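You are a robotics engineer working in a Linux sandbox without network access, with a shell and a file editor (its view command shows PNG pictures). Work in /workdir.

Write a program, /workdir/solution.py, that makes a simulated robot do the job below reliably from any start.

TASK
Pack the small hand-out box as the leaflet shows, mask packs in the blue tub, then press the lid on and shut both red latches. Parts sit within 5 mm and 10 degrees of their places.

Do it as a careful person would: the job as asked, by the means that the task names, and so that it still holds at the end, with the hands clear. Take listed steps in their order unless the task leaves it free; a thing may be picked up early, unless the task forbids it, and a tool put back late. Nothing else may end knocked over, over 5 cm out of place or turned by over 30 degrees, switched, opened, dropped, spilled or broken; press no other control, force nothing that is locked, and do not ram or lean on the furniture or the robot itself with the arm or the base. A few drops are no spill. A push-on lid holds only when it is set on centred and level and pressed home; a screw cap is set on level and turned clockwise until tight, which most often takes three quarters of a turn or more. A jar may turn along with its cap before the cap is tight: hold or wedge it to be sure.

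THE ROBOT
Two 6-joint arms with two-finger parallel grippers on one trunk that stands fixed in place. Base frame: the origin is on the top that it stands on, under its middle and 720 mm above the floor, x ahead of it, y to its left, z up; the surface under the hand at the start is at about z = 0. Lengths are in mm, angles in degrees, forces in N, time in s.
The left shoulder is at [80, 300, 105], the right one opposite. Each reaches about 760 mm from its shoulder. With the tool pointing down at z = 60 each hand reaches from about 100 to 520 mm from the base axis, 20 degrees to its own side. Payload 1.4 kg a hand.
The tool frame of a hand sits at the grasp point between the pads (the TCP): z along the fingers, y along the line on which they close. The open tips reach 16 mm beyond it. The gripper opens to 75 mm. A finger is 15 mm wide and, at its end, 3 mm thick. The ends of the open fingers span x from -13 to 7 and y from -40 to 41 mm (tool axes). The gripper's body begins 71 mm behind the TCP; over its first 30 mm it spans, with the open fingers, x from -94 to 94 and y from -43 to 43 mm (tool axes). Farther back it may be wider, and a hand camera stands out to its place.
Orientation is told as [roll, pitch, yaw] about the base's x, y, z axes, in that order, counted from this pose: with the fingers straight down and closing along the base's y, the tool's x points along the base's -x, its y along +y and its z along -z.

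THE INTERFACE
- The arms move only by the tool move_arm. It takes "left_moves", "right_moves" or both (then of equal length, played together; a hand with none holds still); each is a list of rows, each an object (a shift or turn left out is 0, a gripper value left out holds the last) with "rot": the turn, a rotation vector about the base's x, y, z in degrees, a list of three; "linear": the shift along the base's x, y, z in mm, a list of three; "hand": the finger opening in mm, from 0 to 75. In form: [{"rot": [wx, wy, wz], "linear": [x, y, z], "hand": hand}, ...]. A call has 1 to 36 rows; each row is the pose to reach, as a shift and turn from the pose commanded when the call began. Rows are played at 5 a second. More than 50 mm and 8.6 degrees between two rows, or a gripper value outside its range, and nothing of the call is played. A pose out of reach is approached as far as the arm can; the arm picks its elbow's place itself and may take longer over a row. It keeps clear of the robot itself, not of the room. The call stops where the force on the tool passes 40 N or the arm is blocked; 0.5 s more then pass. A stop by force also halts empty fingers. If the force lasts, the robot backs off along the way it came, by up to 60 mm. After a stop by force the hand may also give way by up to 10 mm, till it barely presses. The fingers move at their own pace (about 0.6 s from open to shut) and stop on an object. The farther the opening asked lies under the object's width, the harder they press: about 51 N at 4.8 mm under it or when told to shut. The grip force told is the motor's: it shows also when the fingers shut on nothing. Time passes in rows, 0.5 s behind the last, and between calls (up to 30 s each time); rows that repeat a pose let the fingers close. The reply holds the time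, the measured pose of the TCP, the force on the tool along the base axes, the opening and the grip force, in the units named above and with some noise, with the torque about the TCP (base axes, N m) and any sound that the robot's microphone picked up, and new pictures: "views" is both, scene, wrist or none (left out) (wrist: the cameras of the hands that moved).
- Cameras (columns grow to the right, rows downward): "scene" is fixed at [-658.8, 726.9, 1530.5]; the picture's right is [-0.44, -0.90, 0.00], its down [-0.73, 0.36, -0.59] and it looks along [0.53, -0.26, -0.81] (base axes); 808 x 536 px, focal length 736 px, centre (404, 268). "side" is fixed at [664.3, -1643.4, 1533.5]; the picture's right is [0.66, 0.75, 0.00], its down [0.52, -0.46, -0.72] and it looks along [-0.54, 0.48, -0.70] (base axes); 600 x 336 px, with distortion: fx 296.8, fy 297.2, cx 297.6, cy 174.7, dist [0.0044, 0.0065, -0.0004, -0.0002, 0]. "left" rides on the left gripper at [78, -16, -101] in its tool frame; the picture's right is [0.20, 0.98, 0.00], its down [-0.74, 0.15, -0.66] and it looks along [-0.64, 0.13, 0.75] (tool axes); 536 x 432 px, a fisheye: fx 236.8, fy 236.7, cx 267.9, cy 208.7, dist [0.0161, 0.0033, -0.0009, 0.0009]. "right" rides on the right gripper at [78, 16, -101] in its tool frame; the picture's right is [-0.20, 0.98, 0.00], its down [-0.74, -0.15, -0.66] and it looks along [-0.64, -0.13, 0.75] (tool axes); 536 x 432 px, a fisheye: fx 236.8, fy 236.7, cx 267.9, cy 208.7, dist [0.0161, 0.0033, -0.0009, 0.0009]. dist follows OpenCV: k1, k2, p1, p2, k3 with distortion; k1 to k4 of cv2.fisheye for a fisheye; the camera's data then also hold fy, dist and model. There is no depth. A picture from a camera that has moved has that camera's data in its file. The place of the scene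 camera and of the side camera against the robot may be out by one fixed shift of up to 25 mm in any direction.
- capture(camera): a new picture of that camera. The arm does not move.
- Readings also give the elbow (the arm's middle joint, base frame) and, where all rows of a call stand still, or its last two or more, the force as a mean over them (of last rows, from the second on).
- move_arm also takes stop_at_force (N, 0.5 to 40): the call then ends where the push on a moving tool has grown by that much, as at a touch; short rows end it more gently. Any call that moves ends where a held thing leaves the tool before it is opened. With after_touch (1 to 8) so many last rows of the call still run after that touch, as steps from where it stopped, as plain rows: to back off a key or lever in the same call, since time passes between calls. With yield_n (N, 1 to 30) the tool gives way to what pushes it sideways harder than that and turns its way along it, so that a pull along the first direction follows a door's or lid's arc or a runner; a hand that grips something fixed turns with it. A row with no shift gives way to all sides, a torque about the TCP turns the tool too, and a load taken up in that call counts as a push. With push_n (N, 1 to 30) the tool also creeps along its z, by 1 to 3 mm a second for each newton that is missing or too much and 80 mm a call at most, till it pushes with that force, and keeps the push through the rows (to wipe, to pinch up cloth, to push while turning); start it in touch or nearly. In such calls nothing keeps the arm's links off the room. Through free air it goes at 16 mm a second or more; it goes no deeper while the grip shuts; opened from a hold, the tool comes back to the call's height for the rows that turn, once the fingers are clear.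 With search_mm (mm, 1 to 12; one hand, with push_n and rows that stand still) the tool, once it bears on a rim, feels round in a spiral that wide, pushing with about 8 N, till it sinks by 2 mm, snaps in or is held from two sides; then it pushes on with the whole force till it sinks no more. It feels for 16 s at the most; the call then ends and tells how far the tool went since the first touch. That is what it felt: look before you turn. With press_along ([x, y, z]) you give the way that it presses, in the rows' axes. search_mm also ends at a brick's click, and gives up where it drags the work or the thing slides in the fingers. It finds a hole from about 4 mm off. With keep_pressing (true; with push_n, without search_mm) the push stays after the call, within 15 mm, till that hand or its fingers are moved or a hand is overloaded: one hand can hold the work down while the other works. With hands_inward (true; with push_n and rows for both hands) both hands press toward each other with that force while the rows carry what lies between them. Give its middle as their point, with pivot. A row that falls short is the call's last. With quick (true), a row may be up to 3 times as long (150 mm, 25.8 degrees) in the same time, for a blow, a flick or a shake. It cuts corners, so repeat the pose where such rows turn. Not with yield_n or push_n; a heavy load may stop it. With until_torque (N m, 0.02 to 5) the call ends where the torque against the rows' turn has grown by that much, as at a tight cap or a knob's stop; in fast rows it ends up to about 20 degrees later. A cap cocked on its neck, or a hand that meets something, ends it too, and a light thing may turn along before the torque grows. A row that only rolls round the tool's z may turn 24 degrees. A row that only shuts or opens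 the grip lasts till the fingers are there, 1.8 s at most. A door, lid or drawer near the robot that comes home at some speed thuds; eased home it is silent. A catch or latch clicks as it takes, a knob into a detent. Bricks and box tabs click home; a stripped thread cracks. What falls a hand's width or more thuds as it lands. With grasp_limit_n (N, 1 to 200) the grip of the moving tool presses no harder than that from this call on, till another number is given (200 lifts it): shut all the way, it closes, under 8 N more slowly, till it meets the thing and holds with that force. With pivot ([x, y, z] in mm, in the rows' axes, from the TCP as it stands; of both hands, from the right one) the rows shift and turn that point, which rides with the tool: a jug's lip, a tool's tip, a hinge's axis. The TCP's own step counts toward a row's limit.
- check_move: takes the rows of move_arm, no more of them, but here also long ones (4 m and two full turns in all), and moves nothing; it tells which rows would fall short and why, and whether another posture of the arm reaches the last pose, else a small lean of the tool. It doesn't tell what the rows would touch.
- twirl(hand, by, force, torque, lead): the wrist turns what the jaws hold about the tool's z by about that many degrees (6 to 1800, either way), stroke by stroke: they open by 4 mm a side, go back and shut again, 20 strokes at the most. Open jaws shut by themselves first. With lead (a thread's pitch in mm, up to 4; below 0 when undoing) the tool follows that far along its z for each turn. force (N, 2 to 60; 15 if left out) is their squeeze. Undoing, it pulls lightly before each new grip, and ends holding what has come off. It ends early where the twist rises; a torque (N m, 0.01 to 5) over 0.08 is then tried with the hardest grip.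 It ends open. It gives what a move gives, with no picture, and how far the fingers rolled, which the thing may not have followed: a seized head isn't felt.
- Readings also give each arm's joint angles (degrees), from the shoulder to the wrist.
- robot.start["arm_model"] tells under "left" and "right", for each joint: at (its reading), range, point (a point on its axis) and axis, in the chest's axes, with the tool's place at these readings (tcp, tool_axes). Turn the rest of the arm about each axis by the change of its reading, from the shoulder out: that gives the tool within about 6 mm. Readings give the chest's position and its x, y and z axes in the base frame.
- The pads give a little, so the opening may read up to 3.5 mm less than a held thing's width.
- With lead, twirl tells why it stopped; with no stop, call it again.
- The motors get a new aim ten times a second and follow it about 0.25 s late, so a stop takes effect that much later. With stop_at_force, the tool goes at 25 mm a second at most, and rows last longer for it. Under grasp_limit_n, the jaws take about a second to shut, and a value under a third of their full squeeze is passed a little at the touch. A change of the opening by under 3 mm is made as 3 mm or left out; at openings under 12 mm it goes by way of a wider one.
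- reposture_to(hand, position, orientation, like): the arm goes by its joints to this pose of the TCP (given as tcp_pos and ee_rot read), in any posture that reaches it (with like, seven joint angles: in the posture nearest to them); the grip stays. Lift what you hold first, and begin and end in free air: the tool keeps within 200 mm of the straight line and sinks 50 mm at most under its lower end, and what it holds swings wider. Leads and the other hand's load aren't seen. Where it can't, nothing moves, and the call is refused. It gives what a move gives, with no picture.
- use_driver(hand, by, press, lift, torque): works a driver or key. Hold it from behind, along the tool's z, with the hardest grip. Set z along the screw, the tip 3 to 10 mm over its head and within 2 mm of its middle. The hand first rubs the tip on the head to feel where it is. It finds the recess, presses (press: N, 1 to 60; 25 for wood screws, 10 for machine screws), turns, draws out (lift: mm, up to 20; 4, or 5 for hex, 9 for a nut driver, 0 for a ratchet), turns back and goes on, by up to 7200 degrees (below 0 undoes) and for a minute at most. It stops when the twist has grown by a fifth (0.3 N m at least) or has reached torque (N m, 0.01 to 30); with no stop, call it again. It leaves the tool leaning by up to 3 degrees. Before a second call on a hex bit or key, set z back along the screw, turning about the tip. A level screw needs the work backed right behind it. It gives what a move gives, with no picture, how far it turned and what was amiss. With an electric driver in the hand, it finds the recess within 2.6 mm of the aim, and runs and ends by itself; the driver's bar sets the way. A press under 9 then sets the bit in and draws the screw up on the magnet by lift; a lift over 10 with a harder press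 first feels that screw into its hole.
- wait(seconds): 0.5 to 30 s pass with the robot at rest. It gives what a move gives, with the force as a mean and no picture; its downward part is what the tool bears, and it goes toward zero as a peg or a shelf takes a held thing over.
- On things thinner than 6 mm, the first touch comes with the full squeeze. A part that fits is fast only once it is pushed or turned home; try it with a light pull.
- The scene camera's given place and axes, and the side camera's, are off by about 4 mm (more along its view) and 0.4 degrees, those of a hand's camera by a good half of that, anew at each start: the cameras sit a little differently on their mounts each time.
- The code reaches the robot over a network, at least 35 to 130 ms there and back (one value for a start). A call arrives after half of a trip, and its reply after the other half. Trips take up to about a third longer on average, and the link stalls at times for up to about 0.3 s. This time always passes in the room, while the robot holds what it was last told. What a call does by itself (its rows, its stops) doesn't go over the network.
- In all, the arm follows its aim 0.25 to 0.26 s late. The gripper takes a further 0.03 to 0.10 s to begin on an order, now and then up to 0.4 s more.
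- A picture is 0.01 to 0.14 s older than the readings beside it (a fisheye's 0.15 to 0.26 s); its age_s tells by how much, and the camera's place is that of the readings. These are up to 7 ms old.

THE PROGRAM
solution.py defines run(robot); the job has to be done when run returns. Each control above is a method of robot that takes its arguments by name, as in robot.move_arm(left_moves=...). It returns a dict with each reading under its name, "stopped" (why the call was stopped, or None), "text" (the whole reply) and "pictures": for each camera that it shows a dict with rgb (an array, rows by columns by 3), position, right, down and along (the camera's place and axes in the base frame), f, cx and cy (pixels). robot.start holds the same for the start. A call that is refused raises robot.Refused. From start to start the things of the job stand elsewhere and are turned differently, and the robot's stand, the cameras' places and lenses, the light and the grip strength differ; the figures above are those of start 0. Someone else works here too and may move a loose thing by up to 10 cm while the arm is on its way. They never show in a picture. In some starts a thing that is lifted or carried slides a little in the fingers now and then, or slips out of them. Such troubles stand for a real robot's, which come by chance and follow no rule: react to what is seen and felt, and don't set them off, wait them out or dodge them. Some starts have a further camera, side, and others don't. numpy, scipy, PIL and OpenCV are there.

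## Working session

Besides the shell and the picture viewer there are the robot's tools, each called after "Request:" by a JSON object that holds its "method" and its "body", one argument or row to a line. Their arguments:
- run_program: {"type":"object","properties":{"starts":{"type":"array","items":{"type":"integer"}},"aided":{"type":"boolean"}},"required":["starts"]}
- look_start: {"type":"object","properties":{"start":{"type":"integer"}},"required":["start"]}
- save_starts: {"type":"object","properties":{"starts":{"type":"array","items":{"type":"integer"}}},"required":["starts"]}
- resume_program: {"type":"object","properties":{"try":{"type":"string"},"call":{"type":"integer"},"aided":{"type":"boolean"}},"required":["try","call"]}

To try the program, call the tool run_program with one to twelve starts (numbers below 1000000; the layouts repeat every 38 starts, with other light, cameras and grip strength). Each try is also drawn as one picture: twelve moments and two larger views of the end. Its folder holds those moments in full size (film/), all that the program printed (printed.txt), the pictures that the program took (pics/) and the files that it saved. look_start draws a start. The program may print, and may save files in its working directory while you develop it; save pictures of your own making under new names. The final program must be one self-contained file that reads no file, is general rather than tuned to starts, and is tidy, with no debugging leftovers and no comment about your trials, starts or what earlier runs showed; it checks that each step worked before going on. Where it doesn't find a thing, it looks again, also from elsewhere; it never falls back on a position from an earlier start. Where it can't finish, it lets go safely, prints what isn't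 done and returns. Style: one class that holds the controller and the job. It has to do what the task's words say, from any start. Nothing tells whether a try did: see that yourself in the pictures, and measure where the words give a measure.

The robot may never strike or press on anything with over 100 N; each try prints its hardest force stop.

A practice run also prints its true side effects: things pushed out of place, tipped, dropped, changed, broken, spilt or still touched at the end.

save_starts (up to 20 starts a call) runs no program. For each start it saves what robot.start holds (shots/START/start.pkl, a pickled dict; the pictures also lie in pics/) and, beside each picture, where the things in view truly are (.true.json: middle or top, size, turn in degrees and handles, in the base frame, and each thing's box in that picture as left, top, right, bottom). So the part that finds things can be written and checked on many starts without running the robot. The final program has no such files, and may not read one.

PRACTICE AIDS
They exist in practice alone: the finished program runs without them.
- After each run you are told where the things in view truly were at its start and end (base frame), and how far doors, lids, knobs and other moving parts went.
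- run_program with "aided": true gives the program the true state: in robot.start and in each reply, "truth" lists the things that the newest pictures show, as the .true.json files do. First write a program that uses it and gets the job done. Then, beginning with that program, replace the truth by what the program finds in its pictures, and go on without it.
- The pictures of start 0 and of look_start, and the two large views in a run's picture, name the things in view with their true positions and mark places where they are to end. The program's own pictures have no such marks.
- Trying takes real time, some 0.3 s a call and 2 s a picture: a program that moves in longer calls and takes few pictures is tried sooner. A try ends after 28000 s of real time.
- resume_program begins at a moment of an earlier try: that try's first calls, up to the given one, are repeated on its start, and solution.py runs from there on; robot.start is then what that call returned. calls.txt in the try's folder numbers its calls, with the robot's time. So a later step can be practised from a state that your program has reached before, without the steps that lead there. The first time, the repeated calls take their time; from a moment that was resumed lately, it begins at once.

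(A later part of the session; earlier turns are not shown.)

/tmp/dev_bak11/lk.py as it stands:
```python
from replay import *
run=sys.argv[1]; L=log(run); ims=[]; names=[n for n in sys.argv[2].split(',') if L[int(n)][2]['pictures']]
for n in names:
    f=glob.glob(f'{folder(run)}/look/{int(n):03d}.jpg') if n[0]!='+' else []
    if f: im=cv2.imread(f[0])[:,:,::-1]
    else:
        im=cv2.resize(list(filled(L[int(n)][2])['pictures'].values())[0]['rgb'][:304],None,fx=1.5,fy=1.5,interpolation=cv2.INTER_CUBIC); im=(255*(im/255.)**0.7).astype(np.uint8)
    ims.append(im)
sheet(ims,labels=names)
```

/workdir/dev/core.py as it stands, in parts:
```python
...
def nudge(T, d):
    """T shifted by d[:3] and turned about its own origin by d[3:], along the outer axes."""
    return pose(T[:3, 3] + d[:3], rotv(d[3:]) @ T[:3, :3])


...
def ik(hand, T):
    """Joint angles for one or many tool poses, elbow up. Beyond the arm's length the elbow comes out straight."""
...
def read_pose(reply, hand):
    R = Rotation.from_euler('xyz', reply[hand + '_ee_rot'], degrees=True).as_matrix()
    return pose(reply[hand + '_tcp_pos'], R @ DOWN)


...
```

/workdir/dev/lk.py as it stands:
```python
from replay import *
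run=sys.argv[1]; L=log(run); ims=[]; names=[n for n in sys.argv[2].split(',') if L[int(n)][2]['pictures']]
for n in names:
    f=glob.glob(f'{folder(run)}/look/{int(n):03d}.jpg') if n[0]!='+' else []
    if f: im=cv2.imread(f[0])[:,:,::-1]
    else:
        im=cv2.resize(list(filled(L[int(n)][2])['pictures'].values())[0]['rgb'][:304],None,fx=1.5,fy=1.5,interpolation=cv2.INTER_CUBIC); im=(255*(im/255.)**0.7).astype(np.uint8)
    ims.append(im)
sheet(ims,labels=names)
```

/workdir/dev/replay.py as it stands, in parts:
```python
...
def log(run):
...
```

```bash
cd /workdir/dev; cat > t82.py <<'E'
from replay import *
L=log('050_start173')
for n in (20,21,28,29,30,31,37,38):
    name,kw,r=L[n]; h=[k for k in kw if k.endswith('moves')]
    print(n,h,len(kw[h[0]]),r['left_tcp_pos'],r['left_ee_rot'],r['left_joint angles'],r['left_ft_force'])
print(L[29][2]['text'][:900])
base=read_pose(L[28][2],'left')
for m in L[29][1]['left_moves']:
    T=nudge(base,np.r_[m['linear'],m['rot']]); print(T[:3,3],ik('left',T))
E
python3 t82.py; python3 lk.py 050_start173 21,31,38,28; for r in 048_start171 049_start167 049_start174; do sed -n 1,9p ../runs/$r/notes.txt | cut -c1-120; done
```

```text
20 ['right_moves'] 7 [163.9, 418.8, 229.7] [-0.6, -26.3, 51.3] [-49.0, -32.4, 0.0, 103.4, 82.7, 90.4, 2.1] [-0.1, -0.9, 0.1]
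21 ['left_moves'] 23 [623.4, 598.0, 115.8] [-19.6, -44.9, 70.4] [-26.5, 57.5, 0.0, 32.0, 43.6, 102.7, 30.2] [1.0, 1.8, -1.9]
28 ['left_moves'] 7 [447.4, 589.5, 150.7] [26.6, 2.6, -63.8] [-31.6, 21.6, 0.0, 79.3, 52.3, 89.9, -96.0] [2.2, 1.0, -0.5]
29 ['left_moves'] 25 [612.2, 591.5, 108.4] [-15.0, -42.3, 67.5] [-26.2, 59.1, 0.0, 28.3, 49.8, 103.6, 30.1] [5.5, 3.2, 1.6]
30 ['left_moves'] 4 [612.3, 591.5, 138.8] [-18.8, -45.2, 70.2] [-26.2, 53.8, 0.0, 33.7, 45.9, 103.5, 30.2] [7.4, 4.6, 0.5]
31 ['left_moves'] 24 [620.8, 594.2, 139.5] [-22.1, -45.8, 72.8] [-26.3, 54.4, 0.0, 33.5, 43.5, 102.9, 31.2] [-8.6, -4.0, -1.6]
37 ['left_moves'] 7 [451.1, 588.8, 212.9] [26.9, 2.3, -64.4] [-31.5, 25.1, 0.0, 59.9, 68.1, 89.4, -96.3] [-2.9, -1.6, -2.7]
38 ['left_moves'] 25 [617.2, 593.8, 128.2] [-18.8, -44.5, 69.8] [-26.4, 56.5, 0.0, 30.7, 46.6, 102.8, 30.1] [1.8, 0.4, -0.8]
t: 146.1
left_tcp_pos: [612.2, 591.5, 108.4]
left_ee_rot: [-15.0, -42.3, 67.5]
left_ft_force: [5.5, 3.2, 1.6]
left_mean force: [-12.43, -5.6, -1.54]
left_torque: [-0.08, 0.08, -0.01]
left_width: 31.9
left_gripper_force: 0.0
left_joint angles: [-26.2, 59.1, 0.0, 28.3, 49.8, 103.6, 30.1]
left_elbow: [280.9, 409.1, 239.9]
right_tcp_pos: [202.2, -369.0, 226.4]
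right_ee_rot: [1.9, -23.5, -31.3]
right_ft_force: [0.1, 0.0, -1.5]
right_mean force: [0.14, 0.35, -0.38]
right_torque: [-0.03, 0.02, -0.04]
right_width: 0.0
right_gripper_force: 45.1
right_joint angles: [-27.2, -30.3, 0.0, 102.7, 84.0, 89.8, 3.7]
right_elbow: [-41.2, -247.9, 333.0]
left joints allow a turn about the tool's z of: [10.0, -80.0]
chest position: [-0.0, -0.0, 104.9]
chest axes: [[1.0, 0.0, 0.0001], [0.0, 1.0, 0.0], [-0.0001, 0.0, 1.0]]
stops so far: 1, the hardest at 40 N
stopped in row 25 (left hand): the force on the tool
[450.  591.  150.9] [-31.5  22.5  78.   52.3  90.2 -93.3]
[455.4 593.7 151.2] [-31.2  24.   75.8  52.1  90.7 -87.9]
[463.6 597.1 151.1] [-30.9  26.3  72.6  51.7  91.6 -79.8]
[472.1 599.5 150.6] [-30.5  28.6  69.4  51.3  92.4 -71.7]
[481.  601.1 149.5] [-30.2  30.8  66.3  50.9  93.3 -63.6]
[490.2 602.  148. ] [-29.8  32.9  63.3  50.4  94.1 -55.6]
[499.8 602.3 146.2] [-29.5  35.   60.4  49.9  94.9 -47.6]
[509.8 602.  144.2] [-29.1  37.   57.7  49.3  95.8 -39.7]
[520.2 601.3 142. ] [-28.8  39.   55.1  48.6  96.6 -31.7]
[531.  600.2 139.8] [-28.5  40.8  52.7  47.9  97.4 -23.8]
[542.1 598.9 137.5] [-28.2  42.6  50.5  47.   98.3 -15.9]
[553.4 597.4 135.4] [-27.9  44.2  48.6  46.   99.1  -8. ]
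[564.9 595.8 133.5] [-27.5  45.6  46.9  44.9  99.9  -0.2]
[576.5 594.3 131.9] [-27.2  46.9  45.7  43.6 100.8   7.6]
[588.  592.8 130.6] [-26.9  48.   44.8  42.1 101.6  15.4]
[599.4 591.4 130.1] [-26.6  48.9  44.2  40.5 102.4  23.2]
[613.7 593.2 132.4] [-26.4  52.8  37.3  42.6 103.   29. ]
[613.3 591.3 128.4] [-26.3  55.1  33.1  46.3 103.3  30.9]
[607.3 588.3 123.3] [-26.3  55.1  33.1  48.2 103.3  30.9]
[612.2 590.7 127.3] [-26.3  55.1  33.1  46.6 103.3  30.9]
[617.1 593.1 131.4] [-26.3  55.1  33.1  45.  103.3  30.9]
[619.5 594.3 133.5] [-26.3  55.1  33.1  44.2 103.3  30.9]
[619.5 594.3 133.5] [-26.3  55.1  33.1  44.2 103.3  30.9]
[619.5 594.3 133.5] [-26.3  55.1  33.1  44.2 103.3  30.9]
[619.5 594.3 133.5] [-26.3  55.1  33.1  44.2 103.3  30.9]
19 66 survey 900 ('box', [268.0, 140.0], -95) ('tub', [571.0, 208.0], 86) ('lid', [546.0, 488.0], 94) ('mask', [331.0, 3
19 66 ==== tub left 7.6 lean 0 at [ 54. -72.  37.] [570.5 208.4] -> [-79.   0.   4.] 
21 88 look [ 0.1 -0.   0.  -0.   0.  -0. ] tu0.06/91 li0.80/227 LOST
21 88 SETBACK the tub is not where it was 
22 93 look [-0.  -0.1 -0.   0.  -0.   0. ] bo0.93/201 ma0.58/44 
23 98 look [ 0.1 -0.   0.1  0.   0.   0. ] bo0.95/146 li0.78/180 
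23 98 spot tub [(0.73, 0.99, 10460), (0.72, 0.99, 10458), (0.71, 0.99, 10448), (0.71, 0.99, 10447)] [587.2 142.7  21.3]
24 105 look [0. 0. 0. 0. 0. 0.] li0.82/143 
25 109 look [-0.  -0.   0.1  0.   0.   0. ] bo0.93/116 
19 66 survey 955 ('box', [300.0, 170.0], -95) ('tub', [589.0, 365.0], 94) ('lid', [583.0, 572.0], 3) ('mask', [234.0, 40
19 66 ==== tub left 7.1 lean 0 at [ 54. -54.  37.] [589.2 365. ] -> [-79.  -0.   4.] 
21 90 look [-0.2 -0.1 -0.1 -0.  -0.1 -0.1] tu0.22/86 li0.85/262 LOST
21 90 SETBACK the tub is not where it was 
22 94 look [-0.1  0.1  0.  -0.  -0.   0. ] bo0.97/166 li0.84/165 
23 99 look [ 0.   0.   0.1 -0.   0.   0. ] bo0.95/225 
23 99 spot tub [(0.73, 0.97, 10301), (0.72, 0.97, 10269), (0.72, 0.97, 10330), (0.72, 0.97, 10335)] [529.3 295.3  23.1]
24 107 look [-0.1 -0.   0.  -0.  -0.  -0. ] ma0.90/104 
25 113 look [-0.1  0.1  0.2 -0.  -0.   0. ] bo0.89/106 
19 68 survey 745 ('box', [248.0, -24.0], 4) ('tub', [620.0, 48.0], 112) ('lid', [598.0, 367.0], 112) ('mask', [286.0, 52
19 68 ==== tub left 10.7 lean 22 at [54. 72. 37.] [620.1  47.7] -> [-79.   0.   4.] 
21 92 look [-0.1 -0.1  0.   0.  -0.  -0.1] tu0.18/94 li0.95/109 LOST
21 92 SETBACK the tub is not where it was 
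22 98 look [ 0.1  0.2  0.  -0.   0.  -0. ] bo0.88/138 li0.85/106 
23 104 look [ 0. -0.  0.  0.  0. -0.] bo0.97/234 
23 104 spot tub [(0.71, 0.0, 6305), (0.7, 0.0, 6293), (0.69, 0.0, 6291), (0.69, 0.0, 6292)] none
24 112 look [ 0.  -0.   0.1  0.   0.   0. ] li0.93/157 ma0.52/17 
24 112 spot tub [(0.73, 0.98, 10836), (0.72, 0.98, 10869), (0.72, 0.98, 10864), (0.71, 0.98, 10851)] [680.2 110.8  21.1]
```

View /workdir/v/a.png

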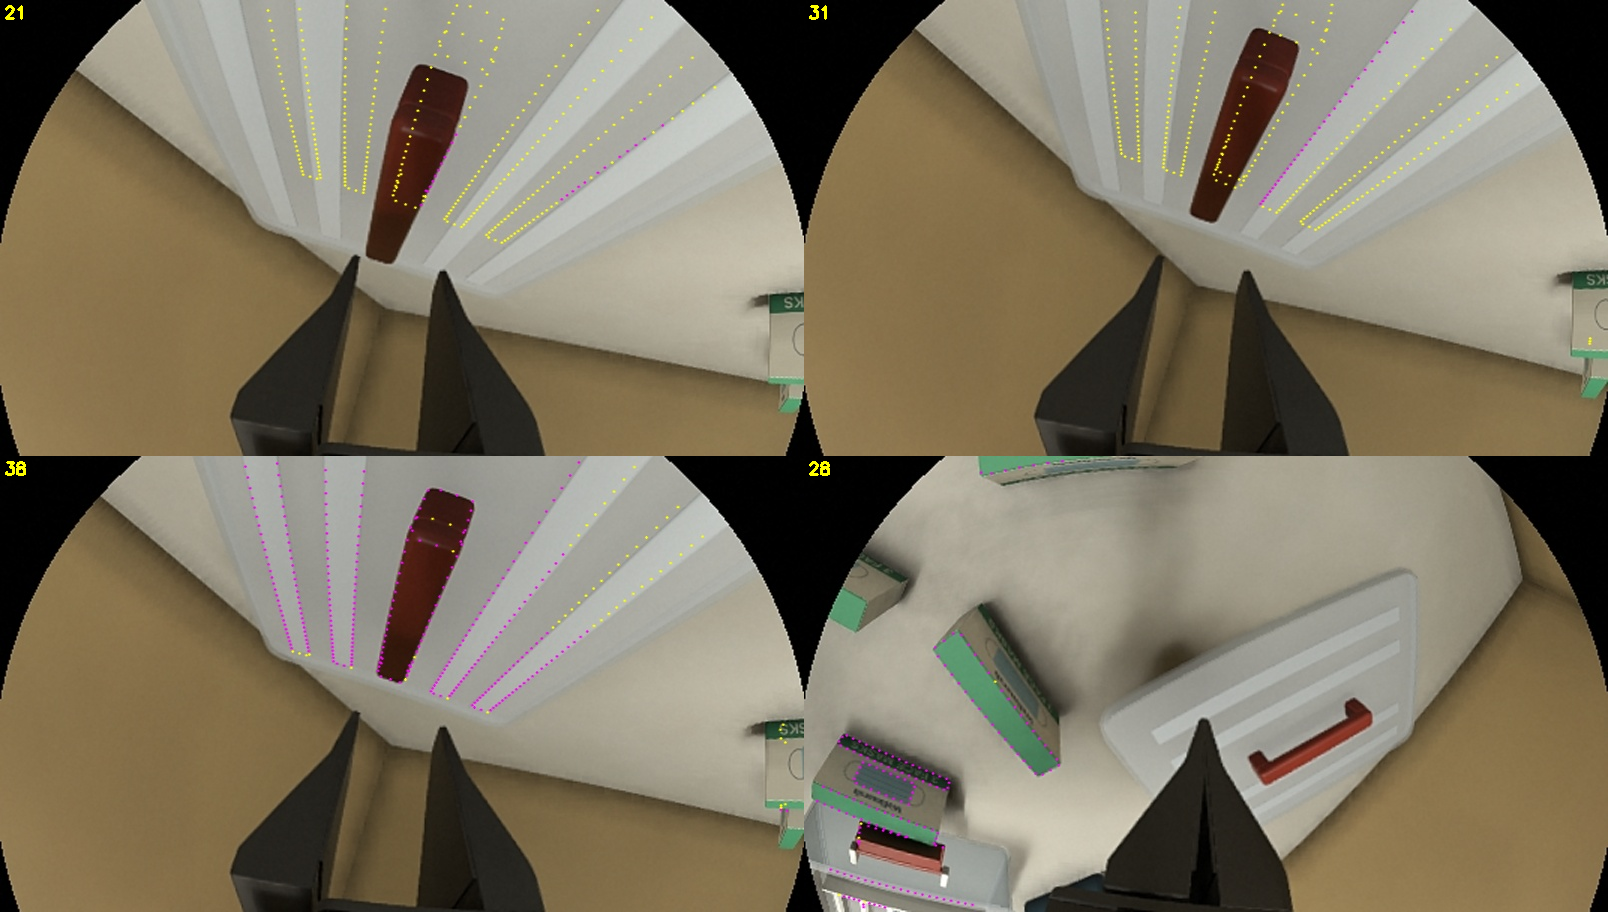

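```bash
cd /workdir; ls; cat dev/conf.json; wc -l dev/*.py | tail -30; ls runs | tail -20
```

```text
dev
pics
runs
shots
solution.py
start0
v
{"minutes":25,"stop":"latch","order":["lid"],"drops":{"lid":[[0,[0.55,1.0]],[0,[0.3,1.0]]]}}
    21 dev/t57.py
    21 dev/t58.py
     6 dev/t59.py
    11 dev/t6.py
    20 dev/t60.py
    16 dev/t61.py
     6 dev/t62.py
    24 dev/t63.py
    39 dev/t64.py
    16 dev/t65.py
    15 dev/t7.py
    10 dev/t70.py
    11 dev/t71.py
    21 dev/t72.py
     7 dev/t73.py
    16 dev/t74.py
    12 dev/t75.py
    17 dev/t76.py
    20 dev/t77.py
     9 dev/t78.py
    19 dev/t79.py
    24 dev/t8.py
    25 dev/t80.py
     4 dev/t81.py
     9 dev/t82.py
    28 dev/t9.py
    46 dev/tv.py
    69 dev/vis.py
    39 dev/vw.py
  5239 total
048_start173
048_start174
048_start175
048_start176
049_start167
049_start168
049_start169
049_start170
049_start171
049_start173
049_start174
049_start176
050_start167
050_start168
050_start169
050_start170
050_start171
050_start173
050_start174
050_start176
```

```bash
cd /workdir/dev; cat job.py
```

```text
from plan import *

# ---------------------------------------------------------------- the job

ORDER = ('tub', 'mask', 'wipes', 'bottle', 'lid')
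# Where each kind belongs: what takes it, and its places there.
PLACES = {'tub': ('box', [flat(-79, 0, 0, 4)]), 'mask': ('tub', [flat(0, y, 0, 3) for y in SLOTS]),
          'wipes': ('box', [flat(33.3, y, 0, 4) for y in SLOTS]), 'bottle': ('box', [flat(103.2, y, 0, 4) for y in SLOTS]),
          'lid': ('box', [flat(0, 0, 0, SEAT)])}
SQUEEZE = {'tub': 25, 'mask': 20, 'wipes': 32, 'bottle': 25, 'lid': 50, 'box': 25}
# Where a thing that has caught on an edge is aimed in the next tries.
DODGES = [(0, 0, 0), (0, 0, 0), (2, 2, 0), (-2, -2, 0)]
# The joints' stiffness in N m per radian.
STIFFNESS = np.array([200, 300, 300, 10, 12, 7])
# Poses to look over the table from, as polar() takes them.
VIEWS = [(-15, 330, 300, -28, 100), (-55, 330, 300, -28, 100), (-50, 260, 165, 0, 0), (-45, 330, 300, -28, -100),
         (-10, 330, 300, -28, -100), (0, 230, 260, -25, 0)]
VIEWS = {'left': [(65, 300, 290, -27, 100), (25, 300, 290, -27, 100)] + VIEWS + [(35, 160, 160, -3, 40)],
         'right': [(5, 300, 290, -27, 100)] + VIEWS + [(10, 160, 160, -3, 40)]}
VIEWS = {hand: [polar(hand, *view) for view in views] for hand, views in VIEWS.items()}
# Where an idle hand waits: drawn in, or reaching out when the other hand works near the arms' feet.
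PARK = {'left': [(50, 160, 230, -27, 0), (40, 330, 230, -27, 0)], 'right': [(28, 160, 230, -27, 0), (22, 330, 230, -27, 0)]}
# So many steps may be spent on each part of the job, and so often may an arm find no way.
PATIENCE, HINDRANCES = 16, 3


class Setback(Exception):
    """A step can't be taken to its end. The next one starts from what is known then."""


def paced(poses, speed):
    """The way along the poses, in steps that start and end gently."""
    steps = np.array([gap(b, a) for a, b in zip(poses, poses[1:])])
    lengths = np.maximum(norm(steps[:, :3] * (1, 1, 1.7)) / 46, norm(steps[:, 3:]) / 8) / speed + 1e-6
    run, n = np.r_[0, np.cumsum(lengths)], 1
    while True:
        rates = np.minimum(np.minimum(np.arange(1, n + 1) / 3, np.arange(n, 0, -1) / 4), 1)
        if rates.sum() >= run[-1]:
            break
        n += 1
    ends = np.cumsum(rates) * run[-1] / rates.sum()
    return poses[:1] + [nudge(poses[k], steps[k] * (s - run[k]) / lengths[k]) for s, k in zip(ends, np.searchsorted(run[1:-1], ends))]


def stepped(poses):
    """The poses after the first, with more between them where a step is too long for one row."""
    rows = []
    for a, b in zip(poses, poses[1:]):
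        d = gap(b, a)
        n = int(max(norm(d[:3]) / 48, norm(d[3:]) / 8.2)) + 1
        rows += [nudge(a, d * k / n) for k in range(1, n + 1)]
    return rows


class Packer:
    """Drives the arms and does the job."""

    def __init__(self, robot):
        self.robot, self.reply = robot, robot.start
        self.scene = Planner(robot.start)
        self.slack = {hand: np.zeros(6) for hand in SIDE}
        self.parked, self.heard, self.last_seen, self.hindrances = {}, set(), None, 0
        self.home, self.astray, self.reassured, self.unlatched = None, False, None, list(turns('lid'))

    def note(self, *what):  #D
        self.robot.write('%d %.0f' % (self.robot.calls, self.reply['t']), *[np.round(w, 1) if isinstance(w, (np.ndarray, float)) else w for w in what])  #D

    # ------------------------------------------------------------ moving

    def read(self, hand):
        return read_pose(self.reply, hand)

    def tool(self, hand):
        """Where a tool really is."""
        return nudge(self.scene.true_pose(hand, ik(hand, self.read(hand))), self.slack[hand])

    def reading(self, hand, T):
        """What a tool's pose reads when it really is at T."""
        return fk(hand, np.clip(self.scene.joints_for(hand, nudge(T, -self.slack[hand])), LOW, HIGH))

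    def width(self, hand):
        return self.reply[hand + '_width']

    def held(self, hand):
        return next((thing for thing in self.scene.things if thing.holder == hand and thing.grip), None)

    def bulk(self, hand):
        """Points on a hand and on its load."""
        thing, points = self.held(hand), hand_points(self.width(hand))
        return np.vstack([points, thing_points(thing, thing.T) + (0, 0, 0, 20 * thing.knocked)]) if thing else points

    def force(self, hand):
        return np.array(self.reply.get(hand + '_mean force', self.reply[hand + '_ft_force']))

    def touch(self, hand):
        """The growth of force that tells a touch: the straighter the elbow, the more of the joints' friction shows as force."""
        return float(6.4 / max(np.sin(np.radians(ik(hand, self.read(hand))[2] - 14)), 0.4))

    def play(self, hand, poses, width=None, look=False, **stops):
        """Sends an arm along poses, given as it reads them; the first stands for where it is. Tells whether it got through."""
        base, poses = poses[0], stepped(poses + poses[-1:] * (3 if look else 0))
        self.parked.pop(hand, None)
        while poses:
            rows = np.array([gap(T, base) for T in poses[:36]])
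            rows = rows[np.cumsum(norm(rows[:, 3:]) > 170) == 0]
            moves = [dict(linear=row[:3].tolist(), rot=row[3:].tolist()) for row in rows]
            if width is not None:
                moves[0]['hand'] = float(np.clip(width, 0, 75))
            base, poses = poses[len(rows) - 1], poses[len(rows):]
            self.reply = self.robot.move_arm(**{hand + '_moves': moves}, views='wrist' if look and not poses else 'none', **stops)
            self.heard.update(re.findall(r'\w+', ' '.join(re.findall('heard:.*', self.reply['text']))))
            short = self.reply['stopped'] or 'out of reach' in self.reply['text']
            if short:  #D
                self.note('stop', str(self.reply['stopped'] or [r for k, r in self.reply.items() if 'reach' in k])[:85], gap(self.read(hand), base), self.reply[hand + '_ft_force'])  #D
            self.mind_load(hand)
            if short:
                return False
        return True

    def mind_load(self, hand):
        """Checks that the fingers still have their load. If not, it is to be looked for."""
        thing = self.held(hand)
        if thing and 'left the tool' in (self.reply['stopped'] or ''):
            self.reply = self.robot.wait(seconds=1)
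        if thing and self.width(hand) < 0.45 * thing.grip.thickness:
            self.note('SLIPPED', thing.kind, self.tool(hand)[:3, 3], self.heard)  #D
            self.forget(thing, self.tool(hand))
            raise Setback(f'a {thing.kind} slipped out of the fingers')

    def go(self, hand, way, speed=1.0, width=None, look=False, wind=False):
        """Takes a tool through true poses. With wind, the wrist ends turning the way that it will turn when the hand goes down,
        so that its friction doesn't hold it back then."""
        poses, ending = [self.read(hand)] + [self.reading(hand, T) for T in way], []
        if wind:
            q = ik(hand, poses.pop())
            first, *ending = [fk(hand, q + np.eye(6)[3] * share * min(4, HIGH[3] - q[3])) for share in (1, 0.6, 0.2, 0)]
            poses.append(first)
        return self.play(hand, paced(poses, speed) + ending, width, look)

    def travel(self, hand, goal, width=None, look=False, wind=False):
        """Goes over the things on the table to a pose."""
        for stops in range(3):
            way = self.scene.route(hand, self.tool(hand), self.scene.eased(hand, goal), self.bulk(hand), stops)
            if self.go(hand, way[1:], 1.0, width, look, wind) or norm(gap(self.tool(hand), way[-1])) < 25:
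                return
            if 'other arm' not in self.reply['text']:
                self.lift(hand, 30)
            elif other(hand) in self.parked:
                self.park(other(hand), not self.parked[other(hand)])
            else:
                self.swing_out(other(hand))
        self.hindrances += 1
        raise Setback(f'the {hand} arm is hindered')

    def swing_out(self, hand):
        """Turns a whole arm about its foot, away from the other one."""
        q = ik(hand, self.tool(hand))
        way = [fk(hand, q - np.eye(6)[0] * angle) for angle in np.linspace(0, np.clip(q[0] + 20, 5, 40), 6)[1:]]
        self.go(hand, [self.scene.aloft(hand, T, self.bulk(hand)) for T in way])

    def lift(self, hand, rise, look=False):
        """Goes straight up, at least until the hand is clear of all on the table."""
        self.go(hand, self.scene.climb(hand, self.tool(hand), self.bulk(hand), rise)[1:], look=look)

    def sink(self, hand, goal):
        """Goes down to a pose near by, for a picture from there."""
        self.glide(hand, self.scene.eased(hand, goal), 10, look=True, gently=8)

    def glide(self, hand, goal, pace=6.0, look=False, gently=None):
        """Goes straight to a pose near by. With gently, it stops at that much more than a touch."""
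        start = self.read(hand)
        d = gap(self.reading(hand, goal), start)
        n = int(max(norm(d[:3]) / pace, norm(d[3:]) / 4)) + 4
        rates = np.minimum(np.minimum(np.arange(1, n + 1), np.arange(n, 0, -1)), 4)
        shares = np.r_[0, np.cumsum(rates) / rates.sum(), 1]
        stops = {} if gently is None else dict(stop_at_force=self.touch(hand) + gently)
        return self.play(hand, [nudge(start, d * share) for share in shares], look=look, **stops)

    def line_up(self, hand, goal, height, within):
        """Creeps down from a height until the tool is right over goal(0). Joints that keep moving one way trail least."""
        for rise in height - np.arange(0, 7, 2):
            free = self.glide(hand, goal(rise), 2, gently=8)
            off = gap(self.tool(hand), goal(rise))
            self.note('   line', off)  #D
            if not free or norm(off[:2]) < within and norm(off[3:]) < within:
                break

    def wiggle(self, hand, radius):
        """Rubs round in two circles, twisting a little and bearing down lightly."""
        start = self.read(hand)
        swell = [(a, radius * min(a / 120, 1, (720 - a) / 120)) for a in range(0, 721, 40)]
        self.play(hand, [start] + [nudge(start, np.r_[r * rz(a)[:2, 0], -4, 0, 0, r * rz(1.5 * a)[1, 0] / 4]) for a, r in swell])

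    def press(self, hand, slant, rest, sound):
        """Presses down ever harder, and sideways by the share slant, until a sound is heard. rest is the force read in free air.
        The command leads by as much as the joints give, so that the fingertips stay where they are."""
        start = lead = self.read(hand)
        q = ik(hand, start)
        points, axes, tool = chain(hand, q)
        levers = np.cross(axes, apply(tool, (0, 0, TIP)) - points) / 1000
        felt = deeper = 0
        for force in (7, 11, 15, 19, 23, 27, 30, 32):
            if sound in self.heard or norm(self.force(hand)) > 33 or start[2, 3] - self.read(hand)[2, 3] > 18:
                break
            push = slant * np.clip(felt + 2, 0, force) - UP * force
            d = gap(raised(fk(hand, q + np.degrees(levers @ push / STIFFNESS)), -deeper), lead)
            if not self.play(hand, [nudge(lead, d * share) for share in (0, 0.3, 0.7, 1, 1, 1)]):
                return
            lead, felt = nudge(lead, d), (self.force(hand) - rest)[2]
            self.note('   press', force, deeper, self.force(hand) - rest, gap(self.read(hand), start))  #D
            deeper += np.clip((force - felt) / 4, -2, 2)
        self.play(hand, paced([lead, start], 0.3))

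    def fingers(self, hand, width, **limit):
        self.play(hand, [self.read(hand)] * 3, width, **limit)

    def park(self, hand, reaching=False):
        if self.parked.get(hand) != reaching:
            self.travel(hand, polar(hand, *PARK[hand][reaching]))
            self.parked[hand] = reaching

    # ------------------------------------------------------------ looking

    def shot(self, hand):
        if hand not in self.reply['pictures']:
            self.play(hand, [self.read(hand)], look=True)
        return self.scene.shot(hand, self.reply)

    def look(self, hand, unsure=None, wanted=None):
        """Brings the estimate up to date from a hand's picture. Things that are plainly gone from their places are forgotten,
        and so is the wanted one if it doesn't show. While a large thing is missing, it may be what covers the box."""
        shot, kit = self.shot(hand), self.scene.kit()
        lost = self.scene.follow(shot, unsure)
        self.slack[hand] = shot.slack
        self.note('look', shot.slack, ' '.join('%s%.2f/%d' % (t.kind[:2] + '*' * bool(t.holder), *s) for t, s in shot.shares.items() if s[1] > 14 and (s[0] < 0.6 or t.holder or s[1] > 100)), 'LOST' * sum(not t.packed and (t is wanted or s > 50) for t, s in lost.items()))  #D
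        self.robot.looked(self, shot)  #D
        covered = set(self.missing()[:1]) & set(LARGE) & set(self.lacking())
        if kit[0] in lost and sum(lost.get(thing, 0) for thing in kit) > 110 and not covered and self.reassured != self.missing():
            self.astray = True
            raise Setback('the box is not where it was')
        for thing, size in lost.items():
            if thing not in kit and (thing is wanted or size > 50):
                self.forget(thing, thing.T)
        if wanted in lost:
            raise Setback(f'the {wanted.kind} is not where it was')

    def forget(self, thing, T):
        self.last_seen = T[:3, 3]
        self.scene.remove(thing)

    def scan(self, hand, views):
        """Pictures from each of some poses."""
        self.park(other(hand))
        shots = []
        for view in views:
            self.travel(hand, view, 0, look=True)
            shots.append(self.shot(hand))
            if self.scene.things and not self.astray:
                self.look(hand)
        return shots

    def survey(self):
        """Finds all the things, and how the arms and cameras differ from their readings."""
        scene = self.scene
        shots = self.scan('left', VIEWS['left']) + self.scan('right', VIEWS['right'])
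        box = scene.add('box', np.eye(4), (1, 1, 0.3, 0.1, 0.1, 1))
        if not scene.find_box(shots):
            scene.remove(box)
            raise Setback('the box was not found')
        scene.find_wall(shots)
        for kind in COUNTS:
            scene.find(shots, kind)
        tips = [scene.add('fingers', np.eye(4), np.full(6, 0.3)) for _ in SIDE]
        for thing, hand in zip(tips, SIDE):
            thing.holder = hand
        scene.fit(shots, scene.things, (6, 4, 3, 3))
        for thing in tips:
            scene.remove(thing)
        self.home = raised(box.T, SEAT)
        self.note('survey', scene.wall, *[(t.kind, t.T[:2, 3].round().tolist(), round(heading(t.T))) for t in scene.things])  #D

    def sweep(self, spot):
        """Takes picture after picture of the table, beginning round a spot. Yields the latest few."""
        def distance(choice):
            hand, T = choice
            ray = T[:3, :3] @ (-0.35, 0, 1)
< truncated lines 287-491 >
... 30) & (margin(self.scene.readings(hand, tools)) > 1)
                if fine.any():
                    self.hover(hand, lid, sides[np.argmax(fine)], 25)
            self.travel(hand, self.scene.aloft(hand, goal(30), self.bulk(hand)), wind=True)
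            self.come_over(hand, lid, goal, ENTRY['lid'])
            rest = self.force(hand)
            self.heard.clear()
            self.glide(hand, goal(-4), 4, gently=0)
            for radius in (0, 6, 11):
                if radius:
                    self.wiggle(hand, radius)
                self.note('   lid at', radius, gap(self.tool(hand) @ lid.T, goal(0) @ lid.T))  #D
                if self.height(hand, lid, goal) < 6:
                    self.press(hand, np.zeros(3), rest, 'snap')
                if 'snap' in self.heard:
                    return True
        return False

    def stand(self, hand, thing, frame, place):
        """Stands a carried thing on a free spot."""
        goal = self.aim(thing, frame, place)
        if thing.knocked:
            self.travel(hand, self.scene.aloft(hand, goal(40), self.bulk(hand)), wind=True)
            self.sink(hand, goal(35))
        else:
            self.hover(hand, thing, goal, 10)
            self.come_over(hand, thing, goal, 10)
        self.lower(hand, thing, goal, -4, 8, (0, 1, 5))
        rest = raised(laid(thing.kind, self.tool(hand) @ thing.T), place[2, 3] if frame else 0)
        along = unit(np.cross(UP, self.tool(hand)[:3, 1]))
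        self.let_go(hand, thing, [rest] + [pose(shift * along) @ rest for shift in (-10, 10, -20, 20) if thing.knocked])

    def let_go(self, hand, thing, guesses):
        """Opens the hand a little, lifts it off to one side and sees in which of the guessed poses the thing has come to rest."""
        scene = self.scene
        scene.release(thing, self.tool(hand), (2, 2, 1.5, 2, 1.5, 2))
        self.fingers(hand, thing.grip.thickness + 2 * (10 if thing.kind == 'lid' else RELEASE))
        way = scene.climb(hand, self.tool(hand), self.bulk(hand), 35)
        asides = np.array([scene.eased(hand, pose(y * way[-1][:3, 1] * (1, 1, 0) + 10 * UP) @ way[-1]) for y in (-80, 80)])
        self.go(hand, way[1:] + [asides[np.argmin(scene.visit_costs(hand, asides, Room([]), 30, 0))]], look=True)
        self.scene.shaken()
        self.judge(hand, thing, guesses)

    def judge(self, hand, thing, guesses):
        """Finds from the newest picture how a thing rests, and whether that is in its place."""
        box = self.scene.kit()[0]
        before = box.T
        self.look(hand, unsure=thing)
        shot = self.shot(hand)
        shot.slack = self.slack[hand]
        if not self.scene.settle(shot, thing, [box.T @ inv(before) @ T for T in guesses]):
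            self.note('NOT SEEN', shot.tried)  #D
            self.forget(thing, thing.T)
            return
        self.appraise(thing)
        self.note('   seen', shot.tried)  #D
        self.robot.looked(self, shot)  #D

    def appraise(self, thing):
        """Notes whether a thing rests in its place. The lid does once it has snapped on."""
        if thing.kind == 'lid':
            thing.packed = 'snap' in self.heard
        elif self.container(thing.kind) in self.scene.kit():
            shift, turn = self.misfit(thing, thing.T)
            thing.packed = norm(shift) < 6 and turn < 8
            self.note('rests', shift, turn, thing.packed)  #D
            if thing.packed:
                self.scene.tie(thing, self.container(thing.kind), self.nearest_place(thing.kind, thing.T))

    def restings(self, thing, T):
        """The ways a thing near T may rest at its place: right, or a pack with one end up on the slot's wall."""
        place = self.nearest_place(thing.kind, T)
        angle = np.degrees(np.arcsin((ENTRY[thing.kind] - 6) / 100))
        return [place] + [slanted(place, end, angle, -5) for end in (1, -1) if thing.kind in ('mask', 'wipes')]

    def deliver(self, hand, thing, place):
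        """Packs a carried thing."""
        if not (self.seat if thing.kind == 'lid' else self.insert)(hand, thing, self.container(thing.kind), place):
            raise Setback(f'a {thing.kind} would not go in')
        self.let_go(hand, thing, self.restings(thing, self.tool(hand) @ thing.T))

    def set_aside(self, thing):
        """Stands a carried thing on the table near by."""
        if thing.knocked and thing.kind != 'bottle':
            thing.T = inv(thing.grip.G)
        self.park(other(thing.holder))
        self.stand(thing.holder, thing, None, self.scene.aside(thing.holder, thing, self.tool(thing.holder)))

    def pass_over(self, thing):
        """Holds out a thing that was picked up lying, and takes it by its top with the other hand."""
        giver, scene = thing.holder, self.scene
        carry = scene.handover(thing, giver, thing.T, thing.grip.thickness)
        self.note('==== pass', carry.cost, *([] if carry.grip is None else [carry.grip.at, carry.grip.G[0, 2], carry.place[:3, 3], carry.place[2, :3]]))  #D
        if carry.cost == np.inf:
            self.set_aside(thing)
            return
        thing.tries[carry.hand] += 1
        self.park(carry.hand)
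        self.travel(giver, carry.place @ inv(thing.T), look=True)
        self.check_load(giver, thing)
        carry.thing = scene.add(thing.kind, self.tool(giver) @ thing.T, (2, 2, 3, 1.5, 1.5, 1.5))
        try:
            self.take(carry)
        finally:
            if carry.thing in scene.things:
                scene.remove(thing if carry.thing.holder else carry.thing)
        if carry.thing.holder:
            self.fingers(giver, thing.grip.opening(0, 9))
            self.glide(giver, self.tool(giver) @ pose((0, 0, -80)), 12)
            self.swing_out(giver)
            self.park(giver)
            self.mind_load(carry.hand)
            scene.loosen([carry.thing], (1.5, 0.2, 1, 0.3, 3, 0.3), apply(carry.thing.T, carry.grip.at))

    def drag(self, carry, squeeze):
        """Slides a thing over the table."""
        hand, thing = carry.hand, carry.thing
        if not self.reach(carry):
            return
        self.fingers(hand, 0, grasp_limit_n=squeeze)
        hold = inv(thing.T) @ self.tool(hand)
        d = gap(carry.place @ carry.turn, thing.T)
        self.go(hand, [raised(nudge(thing.T, d * f), 1) @ hold for f in np.linspace(0.1, 1, 10)], 0.35)
        self.glide(hand, carry.place @ carry.turn @ hold)
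        T = self.tool(hand) @ inv(hold)
        self.note('dragged', gap(T, carry.place @ carry.turn))  #D
        self.fingers(hand, self.scene.opening(thing, carry.grip, carry.lean) + 4)
        thing.T = flat(*T[:2, 3], heading(T), thing.T[2, 3])
        self.scene.doubt(thing, STANDING / 2, anew=True)
        self.glide(hand, self.tool(hand) @ pose((0, 0, -30)), 10, look=True)
        self.look(hand)

    def shift_box(self, carry):
        """Slides the box, by a wall or by the bar on its lid."""
        if carry.cost == np.inf:
            raise Setback('the box is out of reach')
        thing = carry.thing
        self.note('==== room', carry.hand, carry.cost, carry.grip.at, gap(carry.place, thing.T))  #D
        thing.tries[carry.hand] += 1
        try:
            self.drag(carry, SQUEEZE[thing.kind])
        finally:
            thing.T = thing.T @ inv(carry.turn)

    def advance(self, kind):
        """Makes one trip toward packing the things of a kind. One that sits askew in the box is seen to first."""
        carry = self.scene.make_way()
        if carry:
            self.shift_box(carry)
            return
        places, loose = self.vacant(kind), self.loose(kind)
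        askew = [thing for thing in loose if self.scene.in_box(thing)]
        carry = self.scene.choose(askew or loose, places)
        if carry.cost == np.inf:
            next(self.sweep((askew or loose)[0].T[:3, 3]))
            raise Setback(f'a {kind} is out of reach')
        carry.thing.tries[carry.hand] += 1
        if carry.place is None:
            self.note('==== pick', carry.thing.kind, carry.hand, carry.cost, 'lean', carry.lean, 'at', carry.grip.at, carry.grip.G[:3, 2], carry.thing.middle())  #D
            self.take(carry)
            return
        final = any(carry.place is place for place in places)
        frame = self.container(kind) if final else self.all('box')[0] if carry.place[2, 3] > 9 else None
        place = (inv(frame.T) if frame else np.eye(4)) @ carry.place @ carry.end_turn
        self.note('====', kind, carry.hand, carry.cost, 'lean', carry.lean, 'at', carry.grip.at, carry.thing.T[:2, 3], '->', place[:3, 3], 'drag' * carry.drag)  #D
        if carry.drag:
            self.drag(carry, 10)
        elif self.take(carry):
            if final:
                self.deliver(carry.hand, carry.thing, place)
            else:
                self.stand(carry.hand, carry.thing, frame, place)

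    # ------------------------------------------------------------ the latches

    def sight(self, hand, lid, turn):
        """Looks at a latch. Returns its hinge and its angle; the angle is None if the latch doesn't show."""
        shot = self.shot(hand)
        self.scene.doubt(lid, (3, 3, 0.3, 0.1, 0.1, 0.8))
        self.look(hand)
        expected = lid.T @ turn @ HINGE
        hinge, angle, share = self.scene.sight_latch(shot, expected)
        self.note('latch', angle, (inv(expected) @ hinge)[:3, 3], share)  #D
        if share < 0.72:
            return expected, None
        if norm(gap(hinge, expected)) > 8:
            lid.T = hinge @ inv(turn @ HINGE)
        return hinge, angle

    def swing(self, hand, hinge, R):
        """Lifts a latch up to its catch with the side of the closed fingers."""
        self.go(hand, [hinge @ before_latch(R, 45)], 0.4)
        self.glide(hand, hinge @ before_latch(R, 30))
        if not self.glide(hand, hinge @ before_latch(R, 0), 5, gently=3) and gap(self.tool(hand), hinge @ before_latch(R, 0))[2] > 4:
            return
        self.glide(hand, hinge @ pose((2, 0, 0)) @ behind_latch(R, -12))
        end = hinge @ pose((-3, 0, 0)) @ behind_latch(R, 88)
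        arc = [self.reading(hand, hinge @ behind_latch(R, angle)) for angle in range(-10, 89, 7)]
        if self.play(hand, [self.read(hand)] + arc):
            self.glide(hand, end)
        self.note('   swung', overhang(R), hinge[:3, :3].T @ gap(self.tool(hand), end)[:3], self.force(hand))  #D
        self.glide(hand, pose(18 * hinge[:3, 0]) @ self.tool(hand))

    def fasten(self, lid, turn):
        """Shuts one latch: swings it up, then presses on its lip. Tells whether it is home."""
        hinge = lid.T @ turn @ HINGE
        _, hand, swinging, pressing = self.scene.latching(hinge)
        self.note('==== latch', hand, hinge[:2, 3])  #D
        self.park(other(hand), bool(hinge[0, 3] < 200))
        self.heard.clear()
        for aside in (0, 45, -45):
            self.travel(hand, hinge @ pose((0, aside, 0)) @ before_latch(swinging, 70), 0, look=True)
            hinge, angle = self.sight(hand, lid, turn)
            if angle is not None:
                break
        else:
            self.astray = True
            raise Setback('a latch is not where it was')
        if angle < 72:
            self.swing(hand, hinge, swinging)
        self.travel(hand, raised(hinge @ on_latch(pressing, 82), 20), look=True)
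        hinge, angle = self.sight(hand, lid, turn)
        if 'click' not in self.heard and (angle or 0) > 68:
            def goal(rise):
                return raised(hinge @ on_latch(pressing, min(angle, 86)), rise)

            self.line_up(hand, goal, 12, 1.5)
            rest = self.force(hand)
            self.glide(hand, goal(-5), 3, gently=0)
            self.note('   touch', hinge[:3, :3].T @ gap(self.tool(hand), goal(0))[:3])  #D
            self.press(hand, -0.42 * hinge[:3, 0], rest, 'click')
            self.lift(hand, 20, look=True)
            angle = self.sight(hand, lid, turn)[1]
        return 'click' in self.heard and (angle is None or angle > 62)

    def close(self):
        """Makes one move toward shutting the latches. From now on the lid stands for the whole box."""
        lid = self.all('lid')[0]
        if self.all('box'):
            self.home, lid.tries = min(self.home @ turns('lid'), key=lambda T: norm(gap(T, lid.T))), dict.fromkeys(SIDE, 0)
            for thing in [thing for thing in self.scene.things if thing is not lid]:
                self.scene.remove(thing)
        carry = self.scene.make_room(lid, self.unlatched)
        if carry:
            self.shift_box(carry)
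            return
        self.unlatched.reverse()
        if self.fasten(lid, self.unlatched[0]):
            self.unlatched.pop(0)

    def displaced(self):
        """Whether the closed box stands well off its place."""
        off = np.zeros(6) if self.unlatched else gap(self.all('lid')[0].T, self.home)
        return bool(norm(off[:2]) > 38 or abs(off[5]) > 22)

    # ------------------------------------------------------------ the whole job

    def load(self):
        return next((thing for thing in self.scene.things if thing.holder), None)

    def missing(self):
        """What is still to be done, in its order."""
        parts = [kind for kind in ORDER for _ in range(COUNTS[kind] - sum(thing.packed for thing in self.all(kind)))]
        return parts * ('lid' in parts) + ['latch'] * len(self.unlatched) + ['box back in its place'] * self.displaced()

    def step(self):
        """Does the next thing that the job needs."""
        kind = self.missing()[0]
        if not self.scene.things:
            self.survey()
        elif self.astray:
            self.find_kit()
        elif self.load():
            (self.set_aside if self.load().grip.by_top else self.pass_over)(self.load())
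        elif kind == 'latch':
            self.close()
        elif kind not in ORDER:
            self.shift_box(self.scene.bring_home(self.all('lid')[0], self.home))
        elif self.lacking() and (self.last_seen is not None or not self.loose(kind)):
            self.search()
        else:
            self.advance(kind)

    def attempt(self, action, *args):
        """Takes a step. Whatever ends it early, the job goes on from what is known then."""
        try:
            action(*args)
        except Exception as why:
            self.note('SETBACK', why, '' if isinstance(why, Setback) else 'CRASH ' + __import__('traceback').format_exc())  #D
            print('Setback:', why)

    def run(self):
        steps = Counter()
        while self.missing() and steps[len(self.missing())] < PATIENCE and self.hindrances < HINDRANCES:
            self.robot.checkpoint(self)  #D
            steps[len(self.missing())] += 1
            self.attempt(self.step)
        self.robot.checkpoint(self)  #D
        if self.load():
            self.attempt(self.set_aside, self.load())
        for hand in SIDE:
            self.attempt(self.park, hand)
        print('Not done: ' + ', '.join(self.missing()) if self.missing() else 'The box is packed and shut.')
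```

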